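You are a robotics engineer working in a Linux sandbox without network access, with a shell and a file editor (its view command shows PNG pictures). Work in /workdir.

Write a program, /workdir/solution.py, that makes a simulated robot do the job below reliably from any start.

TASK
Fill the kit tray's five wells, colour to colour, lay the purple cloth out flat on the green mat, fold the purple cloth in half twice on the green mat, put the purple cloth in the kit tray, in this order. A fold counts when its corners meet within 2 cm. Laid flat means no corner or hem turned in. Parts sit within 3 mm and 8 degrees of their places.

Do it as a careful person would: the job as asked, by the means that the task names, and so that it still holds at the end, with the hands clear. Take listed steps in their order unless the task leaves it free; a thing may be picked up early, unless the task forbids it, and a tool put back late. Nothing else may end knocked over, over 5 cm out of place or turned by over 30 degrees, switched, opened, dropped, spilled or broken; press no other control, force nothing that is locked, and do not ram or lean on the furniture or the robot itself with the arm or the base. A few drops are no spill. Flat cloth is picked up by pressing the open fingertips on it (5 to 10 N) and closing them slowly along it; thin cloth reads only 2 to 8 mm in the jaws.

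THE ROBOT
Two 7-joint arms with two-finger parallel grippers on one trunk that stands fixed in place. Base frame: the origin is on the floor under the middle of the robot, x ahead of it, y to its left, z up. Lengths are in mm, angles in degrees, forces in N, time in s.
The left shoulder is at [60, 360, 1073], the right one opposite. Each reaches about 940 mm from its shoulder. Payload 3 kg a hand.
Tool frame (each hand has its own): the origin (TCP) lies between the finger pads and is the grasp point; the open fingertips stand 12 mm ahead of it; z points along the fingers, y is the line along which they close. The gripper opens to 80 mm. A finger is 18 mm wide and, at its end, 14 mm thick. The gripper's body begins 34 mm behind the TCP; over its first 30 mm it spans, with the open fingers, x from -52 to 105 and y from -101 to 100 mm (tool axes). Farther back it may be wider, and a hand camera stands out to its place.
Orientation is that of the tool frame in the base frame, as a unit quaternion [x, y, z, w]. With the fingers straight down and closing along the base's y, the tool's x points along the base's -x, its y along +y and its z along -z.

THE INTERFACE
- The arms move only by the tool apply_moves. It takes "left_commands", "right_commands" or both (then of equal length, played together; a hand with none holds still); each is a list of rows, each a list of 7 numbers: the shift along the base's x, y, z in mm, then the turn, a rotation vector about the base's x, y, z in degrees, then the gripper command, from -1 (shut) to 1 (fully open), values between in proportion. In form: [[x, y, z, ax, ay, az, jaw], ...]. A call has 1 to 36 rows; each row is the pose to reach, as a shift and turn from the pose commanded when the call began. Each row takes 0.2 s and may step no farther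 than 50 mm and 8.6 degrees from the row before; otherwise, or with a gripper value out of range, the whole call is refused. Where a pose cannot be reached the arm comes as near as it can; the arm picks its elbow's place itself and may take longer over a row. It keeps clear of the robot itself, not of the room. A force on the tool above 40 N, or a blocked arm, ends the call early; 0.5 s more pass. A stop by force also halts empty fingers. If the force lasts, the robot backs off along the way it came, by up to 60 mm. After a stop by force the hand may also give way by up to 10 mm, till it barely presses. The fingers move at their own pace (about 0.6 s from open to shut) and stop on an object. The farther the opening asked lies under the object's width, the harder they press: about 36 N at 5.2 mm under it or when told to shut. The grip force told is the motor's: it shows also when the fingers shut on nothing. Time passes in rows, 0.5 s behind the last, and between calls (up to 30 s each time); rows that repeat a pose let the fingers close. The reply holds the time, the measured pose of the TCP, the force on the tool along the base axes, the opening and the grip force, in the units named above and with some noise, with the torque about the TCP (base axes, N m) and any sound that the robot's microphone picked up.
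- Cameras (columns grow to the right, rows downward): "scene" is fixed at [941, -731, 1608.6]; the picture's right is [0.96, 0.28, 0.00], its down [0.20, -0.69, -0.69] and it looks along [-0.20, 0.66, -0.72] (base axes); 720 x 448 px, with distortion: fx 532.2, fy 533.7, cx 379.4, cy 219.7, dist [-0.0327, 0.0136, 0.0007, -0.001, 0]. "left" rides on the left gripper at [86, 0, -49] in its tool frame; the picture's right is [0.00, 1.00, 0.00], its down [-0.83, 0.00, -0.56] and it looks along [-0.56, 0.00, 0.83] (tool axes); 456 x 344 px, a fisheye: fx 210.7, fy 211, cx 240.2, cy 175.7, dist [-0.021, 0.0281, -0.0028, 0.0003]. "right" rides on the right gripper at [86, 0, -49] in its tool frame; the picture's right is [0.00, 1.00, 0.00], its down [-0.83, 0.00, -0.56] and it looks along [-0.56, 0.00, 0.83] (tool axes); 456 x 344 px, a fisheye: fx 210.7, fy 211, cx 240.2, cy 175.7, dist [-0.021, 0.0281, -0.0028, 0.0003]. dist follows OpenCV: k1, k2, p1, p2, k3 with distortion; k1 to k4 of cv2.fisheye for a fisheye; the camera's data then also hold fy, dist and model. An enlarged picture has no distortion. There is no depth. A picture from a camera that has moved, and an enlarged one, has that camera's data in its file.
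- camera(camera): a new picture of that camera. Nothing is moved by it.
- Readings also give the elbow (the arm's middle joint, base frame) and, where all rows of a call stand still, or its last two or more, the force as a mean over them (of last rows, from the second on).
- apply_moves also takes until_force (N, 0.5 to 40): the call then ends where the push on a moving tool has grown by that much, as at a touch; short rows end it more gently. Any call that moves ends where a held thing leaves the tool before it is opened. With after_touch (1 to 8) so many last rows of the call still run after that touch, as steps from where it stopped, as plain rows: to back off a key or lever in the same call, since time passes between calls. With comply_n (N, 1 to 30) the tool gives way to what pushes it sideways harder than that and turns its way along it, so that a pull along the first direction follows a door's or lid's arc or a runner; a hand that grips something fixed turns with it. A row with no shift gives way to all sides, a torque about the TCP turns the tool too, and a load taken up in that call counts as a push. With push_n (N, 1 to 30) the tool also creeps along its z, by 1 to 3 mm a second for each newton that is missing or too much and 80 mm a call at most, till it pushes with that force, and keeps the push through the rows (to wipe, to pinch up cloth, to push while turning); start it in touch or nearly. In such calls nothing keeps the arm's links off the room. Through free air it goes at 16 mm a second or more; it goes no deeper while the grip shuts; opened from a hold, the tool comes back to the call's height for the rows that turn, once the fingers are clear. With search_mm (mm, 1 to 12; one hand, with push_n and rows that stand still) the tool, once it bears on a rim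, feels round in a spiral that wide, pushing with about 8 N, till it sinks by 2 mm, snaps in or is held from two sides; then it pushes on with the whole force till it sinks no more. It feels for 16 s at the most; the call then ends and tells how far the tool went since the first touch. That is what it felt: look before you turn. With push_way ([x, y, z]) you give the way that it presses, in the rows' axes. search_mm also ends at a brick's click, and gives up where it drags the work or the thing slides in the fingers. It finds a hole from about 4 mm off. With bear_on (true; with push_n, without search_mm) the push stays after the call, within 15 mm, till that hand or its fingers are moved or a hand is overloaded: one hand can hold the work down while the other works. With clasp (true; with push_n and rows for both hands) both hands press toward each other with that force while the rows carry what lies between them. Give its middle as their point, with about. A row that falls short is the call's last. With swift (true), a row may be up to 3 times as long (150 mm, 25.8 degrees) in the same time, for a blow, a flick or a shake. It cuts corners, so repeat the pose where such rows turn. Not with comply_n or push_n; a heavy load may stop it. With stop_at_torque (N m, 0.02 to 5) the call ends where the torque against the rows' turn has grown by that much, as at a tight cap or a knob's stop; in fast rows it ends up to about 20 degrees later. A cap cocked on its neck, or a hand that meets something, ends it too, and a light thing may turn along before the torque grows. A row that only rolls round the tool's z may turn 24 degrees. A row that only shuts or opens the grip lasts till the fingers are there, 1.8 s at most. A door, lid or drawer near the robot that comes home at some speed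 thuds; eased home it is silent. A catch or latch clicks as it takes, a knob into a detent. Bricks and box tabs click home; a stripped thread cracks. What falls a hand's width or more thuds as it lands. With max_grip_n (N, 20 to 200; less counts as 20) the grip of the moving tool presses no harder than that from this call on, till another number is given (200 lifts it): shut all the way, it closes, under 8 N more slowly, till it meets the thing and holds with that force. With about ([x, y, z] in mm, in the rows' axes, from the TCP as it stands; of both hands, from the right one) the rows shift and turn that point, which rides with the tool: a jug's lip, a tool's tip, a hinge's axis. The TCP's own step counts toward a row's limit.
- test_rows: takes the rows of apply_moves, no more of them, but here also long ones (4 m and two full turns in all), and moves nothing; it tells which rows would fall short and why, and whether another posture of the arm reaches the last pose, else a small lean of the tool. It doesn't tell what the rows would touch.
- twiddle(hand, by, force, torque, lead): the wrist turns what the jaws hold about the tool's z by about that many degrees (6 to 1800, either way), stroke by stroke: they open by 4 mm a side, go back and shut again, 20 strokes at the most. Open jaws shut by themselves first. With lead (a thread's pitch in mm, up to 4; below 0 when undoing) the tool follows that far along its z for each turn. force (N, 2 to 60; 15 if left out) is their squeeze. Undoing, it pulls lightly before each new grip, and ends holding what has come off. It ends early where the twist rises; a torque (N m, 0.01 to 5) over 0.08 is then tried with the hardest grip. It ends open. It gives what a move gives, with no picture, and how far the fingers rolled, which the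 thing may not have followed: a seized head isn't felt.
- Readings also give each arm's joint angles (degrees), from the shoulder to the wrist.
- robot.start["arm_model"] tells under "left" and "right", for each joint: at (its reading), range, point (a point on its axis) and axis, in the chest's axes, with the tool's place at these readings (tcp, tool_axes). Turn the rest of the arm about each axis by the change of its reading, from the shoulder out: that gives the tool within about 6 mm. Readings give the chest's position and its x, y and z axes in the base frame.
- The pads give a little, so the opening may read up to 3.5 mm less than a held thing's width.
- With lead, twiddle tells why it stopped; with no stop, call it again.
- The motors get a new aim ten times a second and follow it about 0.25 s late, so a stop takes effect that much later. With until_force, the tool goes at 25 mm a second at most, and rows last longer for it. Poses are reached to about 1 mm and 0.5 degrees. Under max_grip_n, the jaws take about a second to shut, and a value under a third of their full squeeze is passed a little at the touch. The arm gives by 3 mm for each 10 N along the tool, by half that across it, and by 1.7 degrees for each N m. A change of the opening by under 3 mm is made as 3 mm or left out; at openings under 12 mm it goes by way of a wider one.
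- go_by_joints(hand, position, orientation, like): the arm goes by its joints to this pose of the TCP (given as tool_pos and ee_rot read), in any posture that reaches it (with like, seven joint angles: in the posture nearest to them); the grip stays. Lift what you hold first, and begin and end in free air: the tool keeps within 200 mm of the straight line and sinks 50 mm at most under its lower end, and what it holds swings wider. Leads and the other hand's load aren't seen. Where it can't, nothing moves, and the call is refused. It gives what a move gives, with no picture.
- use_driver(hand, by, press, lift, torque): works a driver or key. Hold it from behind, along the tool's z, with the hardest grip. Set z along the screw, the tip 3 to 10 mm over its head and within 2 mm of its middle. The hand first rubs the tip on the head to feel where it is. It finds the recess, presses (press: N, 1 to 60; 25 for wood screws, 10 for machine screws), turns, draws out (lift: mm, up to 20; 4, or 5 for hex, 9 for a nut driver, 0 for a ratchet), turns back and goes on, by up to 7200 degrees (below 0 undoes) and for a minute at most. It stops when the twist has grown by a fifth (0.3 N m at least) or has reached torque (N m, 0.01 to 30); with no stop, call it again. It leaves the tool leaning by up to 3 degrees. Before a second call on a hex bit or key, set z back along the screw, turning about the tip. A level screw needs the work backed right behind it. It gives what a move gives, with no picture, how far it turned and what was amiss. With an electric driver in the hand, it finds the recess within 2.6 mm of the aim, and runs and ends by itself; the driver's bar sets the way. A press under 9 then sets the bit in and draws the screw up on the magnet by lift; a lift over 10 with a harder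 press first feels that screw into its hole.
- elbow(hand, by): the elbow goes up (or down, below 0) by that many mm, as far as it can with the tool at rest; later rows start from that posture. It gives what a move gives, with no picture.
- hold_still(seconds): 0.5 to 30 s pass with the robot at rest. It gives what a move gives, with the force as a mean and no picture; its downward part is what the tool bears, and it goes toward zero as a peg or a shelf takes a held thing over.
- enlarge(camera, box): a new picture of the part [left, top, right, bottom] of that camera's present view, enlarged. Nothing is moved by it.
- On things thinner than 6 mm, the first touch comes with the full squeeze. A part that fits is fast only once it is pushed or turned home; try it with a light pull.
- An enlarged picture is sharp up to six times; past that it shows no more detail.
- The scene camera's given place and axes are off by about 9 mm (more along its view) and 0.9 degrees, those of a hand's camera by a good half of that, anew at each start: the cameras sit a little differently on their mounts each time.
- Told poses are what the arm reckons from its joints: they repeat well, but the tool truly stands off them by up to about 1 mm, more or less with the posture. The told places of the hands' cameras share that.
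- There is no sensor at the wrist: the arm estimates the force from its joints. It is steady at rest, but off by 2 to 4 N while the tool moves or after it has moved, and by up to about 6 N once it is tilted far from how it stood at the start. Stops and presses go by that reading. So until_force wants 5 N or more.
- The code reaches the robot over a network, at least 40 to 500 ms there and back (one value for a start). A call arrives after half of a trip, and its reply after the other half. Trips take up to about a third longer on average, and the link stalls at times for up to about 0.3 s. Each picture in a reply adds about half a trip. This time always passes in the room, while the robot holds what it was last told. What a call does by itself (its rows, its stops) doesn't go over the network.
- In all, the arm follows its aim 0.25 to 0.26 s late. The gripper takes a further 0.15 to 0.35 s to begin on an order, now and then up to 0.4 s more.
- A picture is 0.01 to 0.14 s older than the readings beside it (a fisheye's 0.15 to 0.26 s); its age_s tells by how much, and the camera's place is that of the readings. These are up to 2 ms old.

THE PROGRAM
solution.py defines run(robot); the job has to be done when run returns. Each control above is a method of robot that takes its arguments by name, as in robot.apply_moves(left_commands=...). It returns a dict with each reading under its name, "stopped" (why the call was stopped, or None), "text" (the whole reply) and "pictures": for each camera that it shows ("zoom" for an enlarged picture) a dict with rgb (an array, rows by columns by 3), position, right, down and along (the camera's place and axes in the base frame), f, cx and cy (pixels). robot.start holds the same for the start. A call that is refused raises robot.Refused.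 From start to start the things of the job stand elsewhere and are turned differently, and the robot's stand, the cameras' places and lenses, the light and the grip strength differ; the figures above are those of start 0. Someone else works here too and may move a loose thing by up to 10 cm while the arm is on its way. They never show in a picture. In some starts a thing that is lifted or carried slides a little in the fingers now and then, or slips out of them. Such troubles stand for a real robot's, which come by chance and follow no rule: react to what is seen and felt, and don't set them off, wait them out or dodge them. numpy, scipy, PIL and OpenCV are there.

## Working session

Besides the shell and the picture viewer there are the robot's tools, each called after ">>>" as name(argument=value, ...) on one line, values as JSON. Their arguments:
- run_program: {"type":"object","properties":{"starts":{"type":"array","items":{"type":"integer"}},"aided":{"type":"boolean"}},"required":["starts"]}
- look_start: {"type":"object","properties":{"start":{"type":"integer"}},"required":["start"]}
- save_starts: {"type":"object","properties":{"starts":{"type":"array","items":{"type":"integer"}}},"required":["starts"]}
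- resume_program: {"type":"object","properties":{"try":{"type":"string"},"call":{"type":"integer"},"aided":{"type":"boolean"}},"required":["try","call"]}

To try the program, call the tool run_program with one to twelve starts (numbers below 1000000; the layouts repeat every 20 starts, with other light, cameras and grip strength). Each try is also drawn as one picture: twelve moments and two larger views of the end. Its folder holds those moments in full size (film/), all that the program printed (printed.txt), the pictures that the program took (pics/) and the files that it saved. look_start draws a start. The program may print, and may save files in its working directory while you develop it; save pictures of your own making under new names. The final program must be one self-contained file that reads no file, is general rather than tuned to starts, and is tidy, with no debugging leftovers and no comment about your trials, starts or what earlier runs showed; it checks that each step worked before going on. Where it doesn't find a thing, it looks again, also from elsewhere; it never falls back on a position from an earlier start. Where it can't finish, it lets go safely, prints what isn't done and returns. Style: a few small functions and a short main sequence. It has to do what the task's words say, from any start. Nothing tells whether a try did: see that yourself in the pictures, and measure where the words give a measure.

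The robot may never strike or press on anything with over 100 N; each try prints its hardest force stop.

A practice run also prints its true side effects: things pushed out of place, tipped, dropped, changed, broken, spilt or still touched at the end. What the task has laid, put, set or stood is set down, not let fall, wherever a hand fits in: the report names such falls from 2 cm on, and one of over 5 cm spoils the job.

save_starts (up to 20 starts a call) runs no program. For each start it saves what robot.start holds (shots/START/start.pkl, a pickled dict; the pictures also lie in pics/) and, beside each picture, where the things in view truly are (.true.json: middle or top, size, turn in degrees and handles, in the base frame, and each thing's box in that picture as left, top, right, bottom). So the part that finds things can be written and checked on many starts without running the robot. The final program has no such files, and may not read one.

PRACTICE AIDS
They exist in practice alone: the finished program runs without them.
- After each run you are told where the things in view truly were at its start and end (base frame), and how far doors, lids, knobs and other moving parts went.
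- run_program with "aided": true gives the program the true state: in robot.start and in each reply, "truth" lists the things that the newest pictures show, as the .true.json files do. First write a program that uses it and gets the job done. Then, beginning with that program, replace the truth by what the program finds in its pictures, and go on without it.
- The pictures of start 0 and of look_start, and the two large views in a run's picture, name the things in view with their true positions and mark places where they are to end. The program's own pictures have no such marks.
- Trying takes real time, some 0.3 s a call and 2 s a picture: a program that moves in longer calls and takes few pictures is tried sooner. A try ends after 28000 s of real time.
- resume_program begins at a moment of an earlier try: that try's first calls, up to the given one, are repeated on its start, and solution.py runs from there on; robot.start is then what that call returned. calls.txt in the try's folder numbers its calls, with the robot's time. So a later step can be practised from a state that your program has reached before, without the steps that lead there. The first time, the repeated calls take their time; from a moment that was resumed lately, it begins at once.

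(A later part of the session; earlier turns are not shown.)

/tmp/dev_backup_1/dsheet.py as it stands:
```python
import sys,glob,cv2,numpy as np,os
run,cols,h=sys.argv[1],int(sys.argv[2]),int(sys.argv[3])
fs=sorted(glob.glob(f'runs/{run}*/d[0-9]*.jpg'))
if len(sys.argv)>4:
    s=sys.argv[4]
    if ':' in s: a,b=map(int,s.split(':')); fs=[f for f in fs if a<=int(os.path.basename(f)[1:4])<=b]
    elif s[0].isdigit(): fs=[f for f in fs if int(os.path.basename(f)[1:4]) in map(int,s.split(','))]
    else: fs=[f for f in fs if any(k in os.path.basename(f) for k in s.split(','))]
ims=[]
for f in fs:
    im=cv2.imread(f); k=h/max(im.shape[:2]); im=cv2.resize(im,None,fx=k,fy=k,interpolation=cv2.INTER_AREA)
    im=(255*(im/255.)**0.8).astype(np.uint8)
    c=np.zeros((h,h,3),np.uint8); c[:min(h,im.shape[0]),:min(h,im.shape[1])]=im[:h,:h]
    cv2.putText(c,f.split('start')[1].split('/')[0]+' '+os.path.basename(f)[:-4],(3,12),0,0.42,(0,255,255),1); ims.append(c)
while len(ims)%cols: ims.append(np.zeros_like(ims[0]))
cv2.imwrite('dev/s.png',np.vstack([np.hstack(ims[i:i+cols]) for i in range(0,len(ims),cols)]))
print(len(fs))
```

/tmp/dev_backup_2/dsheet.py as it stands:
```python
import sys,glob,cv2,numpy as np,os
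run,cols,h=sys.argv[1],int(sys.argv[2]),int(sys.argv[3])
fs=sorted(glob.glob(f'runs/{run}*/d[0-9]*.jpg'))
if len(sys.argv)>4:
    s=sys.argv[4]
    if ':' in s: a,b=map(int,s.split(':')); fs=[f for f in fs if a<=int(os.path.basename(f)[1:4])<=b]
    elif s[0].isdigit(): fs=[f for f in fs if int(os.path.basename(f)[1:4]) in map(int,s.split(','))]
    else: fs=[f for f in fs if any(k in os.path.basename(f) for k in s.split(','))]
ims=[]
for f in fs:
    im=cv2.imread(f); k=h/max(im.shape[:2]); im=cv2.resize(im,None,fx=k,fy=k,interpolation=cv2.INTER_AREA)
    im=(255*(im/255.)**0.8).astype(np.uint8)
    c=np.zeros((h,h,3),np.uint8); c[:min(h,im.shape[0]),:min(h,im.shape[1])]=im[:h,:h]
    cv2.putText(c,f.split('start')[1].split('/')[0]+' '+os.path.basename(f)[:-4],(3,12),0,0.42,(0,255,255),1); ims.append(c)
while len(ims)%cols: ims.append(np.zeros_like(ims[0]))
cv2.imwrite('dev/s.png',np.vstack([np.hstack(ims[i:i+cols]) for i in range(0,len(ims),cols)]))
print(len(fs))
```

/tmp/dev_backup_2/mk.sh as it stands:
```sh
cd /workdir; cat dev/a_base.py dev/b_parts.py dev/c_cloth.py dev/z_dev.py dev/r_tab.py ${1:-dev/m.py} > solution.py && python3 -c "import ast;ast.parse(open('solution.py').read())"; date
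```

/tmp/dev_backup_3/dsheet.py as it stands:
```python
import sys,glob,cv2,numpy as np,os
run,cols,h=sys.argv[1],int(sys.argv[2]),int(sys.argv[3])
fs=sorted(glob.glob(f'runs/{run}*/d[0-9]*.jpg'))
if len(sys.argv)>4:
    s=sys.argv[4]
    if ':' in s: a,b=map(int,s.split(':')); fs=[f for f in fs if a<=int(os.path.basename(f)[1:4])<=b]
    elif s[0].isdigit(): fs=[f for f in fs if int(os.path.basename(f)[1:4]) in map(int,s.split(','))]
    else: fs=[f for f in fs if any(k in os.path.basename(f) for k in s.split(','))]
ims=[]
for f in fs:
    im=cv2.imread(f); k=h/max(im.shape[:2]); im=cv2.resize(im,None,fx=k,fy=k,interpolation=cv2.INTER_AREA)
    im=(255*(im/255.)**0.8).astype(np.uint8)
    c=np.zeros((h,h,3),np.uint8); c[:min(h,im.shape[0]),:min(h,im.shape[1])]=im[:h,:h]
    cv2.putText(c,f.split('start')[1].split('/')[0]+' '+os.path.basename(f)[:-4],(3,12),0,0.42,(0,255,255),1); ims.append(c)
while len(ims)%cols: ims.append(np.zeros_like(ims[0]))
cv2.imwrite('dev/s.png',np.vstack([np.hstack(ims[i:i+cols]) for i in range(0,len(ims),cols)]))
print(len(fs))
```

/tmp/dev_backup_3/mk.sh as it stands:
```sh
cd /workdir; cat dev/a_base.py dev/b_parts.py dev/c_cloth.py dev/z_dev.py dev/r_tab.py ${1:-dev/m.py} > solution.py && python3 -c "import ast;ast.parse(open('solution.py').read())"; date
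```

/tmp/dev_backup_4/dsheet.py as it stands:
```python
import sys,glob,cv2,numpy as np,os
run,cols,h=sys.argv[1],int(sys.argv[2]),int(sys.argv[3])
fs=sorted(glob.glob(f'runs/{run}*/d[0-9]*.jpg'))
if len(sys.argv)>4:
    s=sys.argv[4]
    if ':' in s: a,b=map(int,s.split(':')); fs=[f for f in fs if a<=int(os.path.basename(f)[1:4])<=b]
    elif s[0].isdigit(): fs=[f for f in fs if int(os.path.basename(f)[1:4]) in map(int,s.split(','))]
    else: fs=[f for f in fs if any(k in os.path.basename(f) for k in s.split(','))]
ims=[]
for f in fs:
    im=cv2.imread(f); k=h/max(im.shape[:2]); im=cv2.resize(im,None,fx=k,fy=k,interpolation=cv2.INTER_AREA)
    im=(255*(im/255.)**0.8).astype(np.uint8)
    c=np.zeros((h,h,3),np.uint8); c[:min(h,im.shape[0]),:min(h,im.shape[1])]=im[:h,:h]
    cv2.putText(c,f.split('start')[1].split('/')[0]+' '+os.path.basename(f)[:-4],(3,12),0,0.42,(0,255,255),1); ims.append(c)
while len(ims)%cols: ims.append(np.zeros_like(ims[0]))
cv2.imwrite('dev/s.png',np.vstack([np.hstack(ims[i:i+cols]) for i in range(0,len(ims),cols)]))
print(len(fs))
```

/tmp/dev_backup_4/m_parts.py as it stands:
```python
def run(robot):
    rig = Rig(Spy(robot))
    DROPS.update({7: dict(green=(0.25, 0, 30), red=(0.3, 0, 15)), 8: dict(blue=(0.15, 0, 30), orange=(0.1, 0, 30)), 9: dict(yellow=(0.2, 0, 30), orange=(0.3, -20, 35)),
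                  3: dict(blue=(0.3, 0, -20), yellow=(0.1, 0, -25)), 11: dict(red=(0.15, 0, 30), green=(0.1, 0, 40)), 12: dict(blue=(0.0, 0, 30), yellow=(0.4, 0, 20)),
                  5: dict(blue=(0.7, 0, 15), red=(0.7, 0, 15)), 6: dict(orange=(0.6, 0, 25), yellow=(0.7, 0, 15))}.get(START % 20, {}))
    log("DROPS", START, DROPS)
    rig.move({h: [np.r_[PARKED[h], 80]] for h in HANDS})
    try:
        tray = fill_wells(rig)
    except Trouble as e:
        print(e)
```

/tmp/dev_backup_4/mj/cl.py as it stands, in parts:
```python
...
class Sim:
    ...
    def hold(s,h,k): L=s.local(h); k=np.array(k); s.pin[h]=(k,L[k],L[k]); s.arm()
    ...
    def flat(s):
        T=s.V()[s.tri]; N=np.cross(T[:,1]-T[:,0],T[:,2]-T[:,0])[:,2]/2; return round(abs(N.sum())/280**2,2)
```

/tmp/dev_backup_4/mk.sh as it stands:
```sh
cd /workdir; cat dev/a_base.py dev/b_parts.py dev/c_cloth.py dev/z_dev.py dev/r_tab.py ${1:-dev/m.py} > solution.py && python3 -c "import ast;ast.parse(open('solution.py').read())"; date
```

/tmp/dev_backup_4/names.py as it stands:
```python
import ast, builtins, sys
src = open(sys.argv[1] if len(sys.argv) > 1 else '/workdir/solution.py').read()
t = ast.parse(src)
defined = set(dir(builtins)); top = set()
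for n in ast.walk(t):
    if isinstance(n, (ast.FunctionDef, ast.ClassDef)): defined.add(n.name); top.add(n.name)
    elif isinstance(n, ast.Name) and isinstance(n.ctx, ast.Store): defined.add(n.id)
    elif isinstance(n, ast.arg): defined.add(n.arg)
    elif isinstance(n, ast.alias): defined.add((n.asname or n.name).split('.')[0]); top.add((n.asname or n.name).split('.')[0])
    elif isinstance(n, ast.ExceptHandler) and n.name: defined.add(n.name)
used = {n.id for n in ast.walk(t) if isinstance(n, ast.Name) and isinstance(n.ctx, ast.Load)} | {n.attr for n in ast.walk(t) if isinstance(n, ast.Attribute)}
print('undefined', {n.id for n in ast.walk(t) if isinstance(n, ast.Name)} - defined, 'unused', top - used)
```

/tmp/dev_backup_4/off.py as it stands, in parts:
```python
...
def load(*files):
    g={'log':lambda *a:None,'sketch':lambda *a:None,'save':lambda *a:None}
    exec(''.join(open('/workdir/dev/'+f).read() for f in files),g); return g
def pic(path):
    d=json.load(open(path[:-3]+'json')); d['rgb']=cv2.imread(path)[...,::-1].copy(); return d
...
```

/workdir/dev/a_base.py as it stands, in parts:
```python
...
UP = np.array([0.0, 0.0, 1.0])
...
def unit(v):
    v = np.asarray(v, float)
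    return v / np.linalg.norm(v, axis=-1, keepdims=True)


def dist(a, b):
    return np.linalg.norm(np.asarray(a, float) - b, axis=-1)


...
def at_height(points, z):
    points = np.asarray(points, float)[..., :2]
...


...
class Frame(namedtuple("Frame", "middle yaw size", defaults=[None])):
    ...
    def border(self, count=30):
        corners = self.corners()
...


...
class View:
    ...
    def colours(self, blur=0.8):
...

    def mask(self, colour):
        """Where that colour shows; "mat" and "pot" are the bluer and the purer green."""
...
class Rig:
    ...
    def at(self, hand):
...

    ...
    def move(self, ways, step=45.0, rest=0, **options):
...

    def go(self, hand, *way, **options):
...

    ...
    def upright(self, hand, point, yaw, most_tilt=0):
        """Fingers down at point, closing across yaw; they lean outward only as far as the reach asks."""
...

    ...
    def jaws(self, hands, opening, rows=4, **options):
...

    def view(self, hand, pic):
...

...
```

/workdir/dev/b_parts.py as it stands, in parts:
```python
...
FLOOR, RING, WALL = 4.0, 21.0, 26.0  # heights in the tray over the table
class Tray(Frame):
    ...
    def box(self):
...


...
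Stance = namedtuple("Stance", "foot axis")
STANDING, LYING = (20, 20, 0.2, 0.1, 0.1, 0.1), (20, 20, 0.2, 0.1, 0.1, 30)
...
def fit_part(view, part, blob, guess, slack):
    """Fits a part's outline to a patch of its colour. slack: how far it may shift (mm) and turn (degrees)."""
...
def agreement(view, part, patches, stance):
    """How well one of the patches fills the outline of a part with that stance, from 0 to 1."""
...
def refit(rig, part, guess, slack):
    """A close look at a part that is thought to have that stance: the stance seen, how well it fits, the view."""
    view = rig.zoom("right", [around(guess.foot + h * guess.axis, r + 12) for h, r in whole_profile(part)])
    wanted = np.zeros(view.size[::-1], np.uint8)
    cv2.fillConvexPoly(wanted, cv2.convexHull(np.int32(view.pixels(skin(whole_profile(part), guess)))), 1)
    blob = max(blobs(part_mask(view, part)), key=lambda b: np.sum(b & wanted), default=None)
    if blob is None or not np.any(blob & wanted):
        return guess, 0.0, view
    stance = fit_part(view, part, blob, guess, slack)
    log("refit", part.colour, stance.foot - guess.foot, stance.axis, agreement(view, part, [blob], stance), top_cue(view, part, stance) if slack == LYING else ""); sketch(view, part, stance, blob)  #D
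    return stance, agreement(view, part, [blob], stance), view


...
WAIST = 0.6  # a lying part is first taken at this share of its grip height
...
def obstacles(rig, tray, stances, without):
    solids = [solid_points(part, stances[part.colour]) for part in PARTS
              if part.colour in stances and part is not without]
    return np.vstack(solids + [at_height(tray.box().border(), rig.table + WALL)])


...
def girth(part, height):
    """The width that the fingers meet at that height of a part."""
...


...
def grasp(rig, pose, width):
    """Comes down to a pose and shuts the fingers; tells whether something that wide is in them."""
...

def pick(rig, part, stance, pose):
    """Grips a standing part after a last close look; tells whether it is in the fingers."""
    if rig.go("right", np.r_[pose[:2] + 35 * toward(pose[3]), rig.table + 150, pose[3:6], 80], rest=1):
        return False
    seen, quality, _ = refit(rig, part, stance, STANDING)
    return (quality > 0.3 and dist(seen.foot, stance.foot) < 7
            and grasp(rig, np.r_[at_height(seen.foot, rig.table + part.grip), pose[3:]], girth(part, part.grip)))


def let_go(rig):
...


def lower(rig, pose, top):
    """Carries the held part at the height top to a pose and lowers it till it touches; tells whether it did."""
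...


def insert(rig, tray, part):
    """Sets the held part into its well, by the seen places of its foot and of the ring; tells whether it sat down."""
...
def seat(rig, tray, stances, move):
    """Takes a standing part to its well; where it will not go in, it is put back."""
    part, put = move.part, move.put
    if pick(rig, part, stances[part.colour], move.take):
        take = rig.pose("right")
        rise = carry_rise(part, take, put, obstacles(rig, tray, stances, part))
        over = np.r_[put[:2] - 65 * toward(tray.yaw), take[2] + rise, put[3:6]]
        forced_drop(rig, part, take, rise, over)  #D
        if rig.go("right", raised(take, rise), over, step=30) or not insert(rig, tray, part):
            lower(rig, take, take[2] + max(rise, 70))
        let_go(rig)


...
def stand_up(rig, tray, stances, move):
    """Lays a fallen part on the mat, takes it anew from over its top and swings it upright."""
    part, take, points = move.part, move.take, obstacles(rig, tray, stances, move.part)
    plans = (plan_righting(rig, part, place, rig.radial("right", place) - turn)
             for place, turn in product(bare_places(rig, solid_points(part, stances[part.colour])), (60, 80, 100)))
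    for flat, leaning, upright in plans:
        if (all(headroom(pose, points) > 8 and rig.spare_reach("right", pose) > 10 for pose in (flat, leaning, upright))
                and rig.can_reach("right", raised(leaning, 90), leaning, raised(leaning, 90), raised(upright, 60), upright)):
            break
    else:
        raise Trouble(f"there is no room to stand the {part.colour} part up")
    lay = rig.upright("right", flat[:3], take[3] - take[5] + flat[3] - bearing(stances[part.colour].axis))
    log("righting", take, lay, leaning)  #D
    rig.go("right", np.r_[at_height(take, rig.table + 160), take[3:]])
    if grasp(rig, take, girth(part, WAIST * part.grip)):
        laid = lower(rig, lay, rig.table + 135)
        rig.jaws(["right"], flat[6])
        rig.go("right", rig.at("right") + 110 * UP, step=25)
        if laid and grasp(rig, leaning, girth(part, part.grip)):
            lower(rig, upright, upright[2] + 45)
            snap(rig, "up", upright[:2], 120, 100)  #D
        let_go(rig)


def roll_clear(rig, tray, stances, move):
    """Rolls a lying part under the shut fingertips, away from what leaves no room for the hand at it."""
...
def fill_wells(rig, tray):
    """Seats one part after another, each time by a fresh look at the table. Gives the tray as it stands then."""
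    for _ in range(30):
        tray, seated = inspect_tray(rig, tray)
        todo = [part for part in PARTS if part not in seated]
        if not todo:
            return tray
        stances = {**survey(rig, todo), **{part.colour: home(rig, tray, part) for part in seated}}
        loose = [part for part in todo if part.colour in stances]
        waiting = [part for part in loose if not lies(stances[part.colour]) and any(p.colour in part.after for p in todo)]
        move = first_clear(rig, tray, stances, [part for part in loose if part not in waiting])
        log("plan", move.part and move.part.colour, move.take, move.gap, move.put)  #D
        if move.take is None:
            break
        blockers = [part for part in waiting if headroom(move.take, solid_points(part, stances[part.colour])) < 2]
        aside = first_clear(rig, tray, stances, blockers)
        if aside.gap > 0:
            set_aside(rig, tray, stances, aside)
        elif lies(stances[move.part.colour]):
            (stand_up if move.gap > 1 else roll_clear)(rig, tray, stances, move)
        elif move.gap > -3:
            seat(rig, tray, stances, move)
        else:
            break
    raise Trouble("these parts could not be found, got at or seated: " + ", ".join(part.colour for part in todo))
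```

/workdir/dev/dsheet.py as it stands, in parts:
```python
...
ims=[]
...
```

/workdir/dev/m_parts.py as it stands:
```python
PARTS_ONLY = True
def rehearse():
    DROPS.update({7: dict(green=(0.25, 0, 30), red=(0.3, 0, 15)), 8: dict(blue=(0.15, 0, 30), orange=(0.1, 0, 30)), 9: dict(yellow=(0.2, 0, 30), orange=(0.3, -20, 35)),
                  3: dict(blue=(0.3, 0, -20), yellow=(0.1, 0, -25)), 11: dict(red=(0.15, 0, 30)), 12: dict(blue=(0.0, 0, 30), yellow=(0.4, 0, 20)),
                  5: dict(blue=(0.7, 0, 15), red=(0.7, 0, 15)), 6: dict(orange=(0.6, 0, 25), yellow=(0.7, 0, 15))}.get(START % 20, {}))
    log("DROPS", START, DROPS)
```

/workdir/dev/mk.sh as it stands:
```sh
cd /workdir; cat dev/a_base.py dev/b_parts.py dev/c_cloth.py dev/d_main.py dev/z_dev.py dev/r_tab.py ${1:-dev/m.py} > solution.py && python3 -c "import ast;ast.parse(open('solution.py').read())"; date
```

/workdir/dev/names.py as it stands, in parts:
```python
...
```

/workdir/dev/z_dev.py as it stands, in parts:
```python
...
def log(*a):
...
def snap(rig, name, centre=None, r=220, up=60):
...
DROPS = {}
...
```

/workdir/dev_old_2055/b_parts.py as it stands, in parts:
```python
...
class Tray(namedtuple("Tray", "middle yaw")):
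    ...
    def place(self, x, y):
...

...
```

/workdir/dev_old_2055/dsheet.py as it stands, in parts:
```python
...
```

```bash
cd /workdir && python3 dev/dsheet.py 059_start11 4 300 26,28,30,32; ls runs/059_start11/pics | grep json | tail -12; tail -16 runs/059_start11/calls.txt | cut -c1-100
```

```text
4
513_zoom.json
515_zoom.json
517_zoom.json
519_zoom.json
521_zoom.json
525_zoom.json
527_zoom.json
529_zoom.json
531_zoom.json
533_zoom.json
535_zoom.json
538_zoom.json
477 705.5 s enlarge
478 708.3 s apply_moves
479 708.4 s enlarge
480 711.0 s apply_moves
481 711.2 s enlarge
482 713.8 s apply_moves
483 713.9 s enlarge
484 717.6 s apply_moves
485 717.7 s enlarge
486 719.8 s apply_moves
487 719.9 s enlarge
488 721.0 s test_rows
489 723.0 s apply_moves
490 723.1 s enlarge
491 724.1 s apply_moves
492 727.1 s go_by_joints
```

View /workdir/dev/s.png

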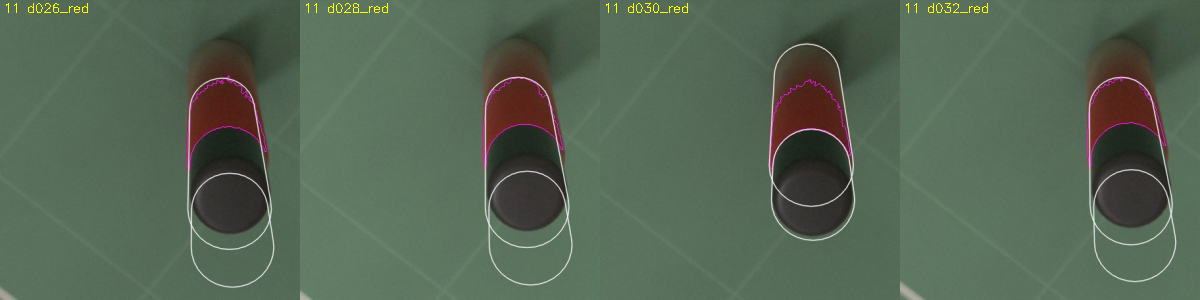

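```bash
cd /workdir && python3 - <<'E'
p='dev/b_parts.py'; s=open(p).read()
def rep(a,b,cnt=1):
    global s
    assert s.count(a)==cnt,(s.count(a),a)
    s=s.replace(a,b)
rep('''    stance = fit_part(view, part, blob, guess, slack)
    log("refit"''','''    away = unit(at_height(guess.foot - view.origin, 0))  # glare on its foot makes a part seem nearer than it is
    fits = [fit_part(view, part, blob, Stance(guess.foot + shift * away, guess.axis), slack)
            for shift in ((0, 6, 12) if slack == STANDING else (0,))]
    stance = max(fits, key=lambda fit: agreement(view, part, [blob], fit))
    log("refit"''')
rep('''def pick(rig, part, stance, pose):
    """Grips a standing part after a last close look; tells whether it is in the fingers."""
''','''def pick(rig, stances, move):
    """Grips a standing part after a last close look; tells whether it is in the fingers."""
    part, stance, pose = move.part, stances[move.part.colour], move.take
''')
rep('dist(seen.foot, stance.foot) < 7\n','dist(seen.foot, stance.foot) < np.clip(move.gap, 7, 20)\n')
rep('pick(rig, part, stances[part.colour], move.take)','pick(rig, stances, move)',2)
rep('''    return np.vstack(solids + [at_height(tray.box().border(), rig.table + WALL)])''',
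    '''    block = tray.place(np.full(30, 63), np.linspace(-100, 100, 30))  # where the row of wells rises
    return np.vstack(solids + [at_height(tray.box().border(), rig.table + WALL), at_height(block, rig.table + RING)])''')
rep('''    """Lays a fallen part on the mat, takes it anew from over its top and swings it upright."""''',
    '''    """Lays a fallen part on the mat, takes it anew from over its top and swings it upright. Tells if it got hold."""''')
rep('''    if grasp(rig, take, girth(part, WAIST * part.grip)):
        laid = lower(rig, lay, rig.table + 135)
        rig.jaws(["right"], flat[6])
        rig.go("right", rig.at("right") + 110 * UP, step=25)
        if laid and grasp(rig, leaning, girth(part, part.grip)):
            lower(rig, upright, upright[2] + 45)
            snap(rig, "up", upright[:2], 120, 100)  #D
        let_go(rig)
''','''    if not grasp(rig, take, girth(part, WAIST * part.grip)):
        return False
    laid = lower(rig, lay, rig.table + 135)
    rig.jaws(["right"], flat[6])
    rig.go("right", rig.at("right") + 110 * UP, step=25)
    if laid and grasp(rig, leaning, girth(part, part.grip)):
        lower(rig, upright, upright[2] + 45)
    let_go(rig)
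    return True
''')
rep('''            (stand_up if move.gap > 1 else roll_clear)(rig, tray, stances, move)
''','''            if move.gap < 1 or not stand_up(rig, tray, stances, move):
                roll_clear(rig, tray, stances, move)
''')
open(p,'w').write(s)
E
sh dev/mk.sh dev/m_parts.py; grep calib runs/059_start11/log.txt; cat runs/059_start11/pics/538_zoom.json | head -c 600; cat dev/off.py
```

```text
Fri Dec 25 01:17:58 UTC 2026
calib left [   4.8    13.9     4.06    0.64   -0.01    0.84  741.78  775.88 -108.81   -0.64] 0.58 4
calib right [   4.69    5.32    8.64    0.21   -0.     -0.54  741.25  775.65 -110.62    0.33] 0.16 4
{"position": [686.7, 144.2, 976.8], "right": [0.6247, -0.7809, -0.0012], "down": [-0.7788, -0.6232, 0.072], "along": [-0.057, -0.0441, -0.9974], "f": 1450.5, "cx": 282.2, "cy": -281.2, "age_s": 0.195}import glob,json,re,sys,os,cv2,numpy as np
np.set_printoptions(precision=2,suppress=True,linewidth=200)
def load(*files):
    g={'log':lambda *a:None,'sketch':lambda *a:None,'save':lambda *a:None}
    exec(''.join(open('/workdir/dev/'+f).read() for f in files),g); return g
def pic(path):
    d=json.load(open(path[:-3]+'json')); d['rgb']=cv2.imread(path)[...,::-1].copy(); return d
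def held_set(g,pattern):
    out=[]
    for run in sorted(glob.glob('/workdir/runs/'+pattern)):
        L=open(run+'/log.txt').read().splitlines()
        cal=[l for l in L if l.startswith('calib right')][-1]; cal=np.array(re.search(r'\[(.*?)\]',cal).group(1).split(),float)
        zc=[int(l.split()[0]) for l in open(run+'/calls.txt') if 'enlarge' in l]
        zs=sorted(glob.glob(run+'/pics/*_zoom.png')); zp=dict(zip(zc,zs))
        v=g['View'](pic(sorted(glob.glob(run+'/pics/*_right.png'))[1]),np.zeros(6),np.ones(3))
        green=v.colours()[v.mask('green')>0]; gain=g['MAT_TINT']/np.median(green/green[:,1:2],axis=0)
        first=False
        for i,l in enumerate(L):
            if l.startswith('rise'): first=True
            if l.startswith('refit') and first:
                first=False
                m=re.match(r'#(\d+) .*?r:\[(.*?)\]',L[i-1]); n=int(m.group(1)); at=np.array(m.group(2).split(','),float)
                part=[p for p in g['PARTS'] if p.colour==l.split()[1]][0]
                out.append((run[-11:],part,g['View'](pic(zp[n+1]),cal[:6],gain),at))
    return out
```

```bash
cd /workdir && cat > dev/t3.py <<'E'
import sys; sys.path.insert(0,'dev')
from off import *
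import time
g=load('a_base.py','b_parts.py')
run='/workdir/runs/059_start11'
cal=np.array([4.69,5.32,8.64,0.21,0,-0.54])
v=g['View'](pic(sorted(glob.glob(run+'/pics/*_right.png'))[1]),np.zeros(6),np.ones(3))
green=v.colours()[v.mask('green')>0]; gain=g['MAT_TINT']/np.median(green/green[:,1:2],axis=0)
zs=[z for z in sorted(glob.glob(run+'/pics/*_zoom.png')) if 1300<json.load(open(z[:-3]+'json'))['f'] and abs(json.load(open(z[:-3]+'json'))['position'][1]-144)<8]
print(len(zs))
class R:
    def zoom(s,*a): return s.v
part=g['PARTS'][3]
for z in zs[:8]:
    r=R(); r.v=g['View'](pic(z),cal,gain); t=time.time()
    s,q,_=g['refit'](r,part,g['Stance'](np.array([622,88.6,741.2]),g['UP']),g['STANDING']); print(z[-12:],s.foot,round(q,2),round(time.time()-t,1))
E
python3 dev/t3.py
```

```text
24
215_zoom.png [623.15  73.81 741.29] 0.42 0.4
229_zoom.png [622.89  74.04 741.29] 0.42 0.3
243_zoom.png [622.71  73.98 741.29] 0.41 0.4
257_zoom.png [622.88  73.49 741.29] 0.41 0.4
271_zoom.png [622.51  74.42 741.29] 0.42 0.3
287_zoom.png [622.98  73.96 741.3 ] 0.41 0.3
300_zoom.png [623.3   73.89 741.3 ] 0.42 0.3
314_zoom.png [623.19  73.31 741.28] 0.41 0.3
```

```bash
cd /workdir && python3 - <<'E'
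p='dev/b_parts.py'; s=open(p).read()
s=s.replace('''    away = unit(at_height(guess.foot - view.origin, 0))  # glare on its foot makes a part seem nearer than it is
    fits = [fit_part(view, part, blob, Stance(guess.foot + shift * away, guess.axis), slack)
            for shift in ((0, 6, 12) if slack == STANDING else (0,))]
    stance = max(fits, key=lambda fit: agreement(view, part, [blob], fit))
''','''    fits = [fit_part(view, part, blob, guess, slack)]
    if slack == STANDING:  # glare on its foot makes a part seem farther off than it is
        nearer = unit(at_height(view.origin - guess.foot, 0))
        fits += [fit_part(view, part, blob, Stance(fits[0].foot + step * nearer, UP), slack) for step in (6, 12)]
    stance = max(fits, key=lambda fit: agreement(view, part, [blob], fit))
''')
open(p,'w').write(s)
E
python3 dev/t3.py
```

```text
24
215_zoom.png [629.89  79.66 741.25] 0.51 0.3
229_zoom.png [629.6   80.05 741.25] 0.51 0.3
243_zoom.png [629.7   79.69 741.25] 0.51 0.3
257_zoom.png [629.67  79.65 741.25] 0.51 0.3
271_zoom.png [629.33  80.04 741.25] 0.51 0.3
287_zoom.png [629.77  79.93 741.26] 0.5 0.3
300_zoom.png [630.05  79.71 741.26] 0.51 0.3
314_zoom.png [629.93  79.57 741.24] 0.5 0.3
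```

```bash
cd /workdir && cat > dev/m_cloth.py <<'E'
def rehearse():
    global PARTS_ONLY
    k = START % 20
    DROPS.update({7: dict(green=(0.25, 0, 30), red=(0.3, 0, 15)), 11: dict(red=(0.15, 0, 30))}.get(k, {}))
    PARTS_ONLY = bool(DROPS)
    TROUBLES.update({12: [0], 13: [10]}.get(k, []))
    SLIPS.update({14: dict(fold=(0, "left")), 15: dict(fold=(1, "right")), 16: dict(stow=(0, "right")), 17: dict(stow=(0, "left"))}.get(k, {}))
    log("REHEARSE", START, DROPS, TROUBLES, SLIPS)
E
sh dev/mk.sh dev/m_cloth.py; python3 dev/names.py
```

```text
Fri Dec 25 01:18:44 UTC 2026
undefined set() unused {'__init__', 'pickle', 'run', 'resume', '__getattr__'}
```

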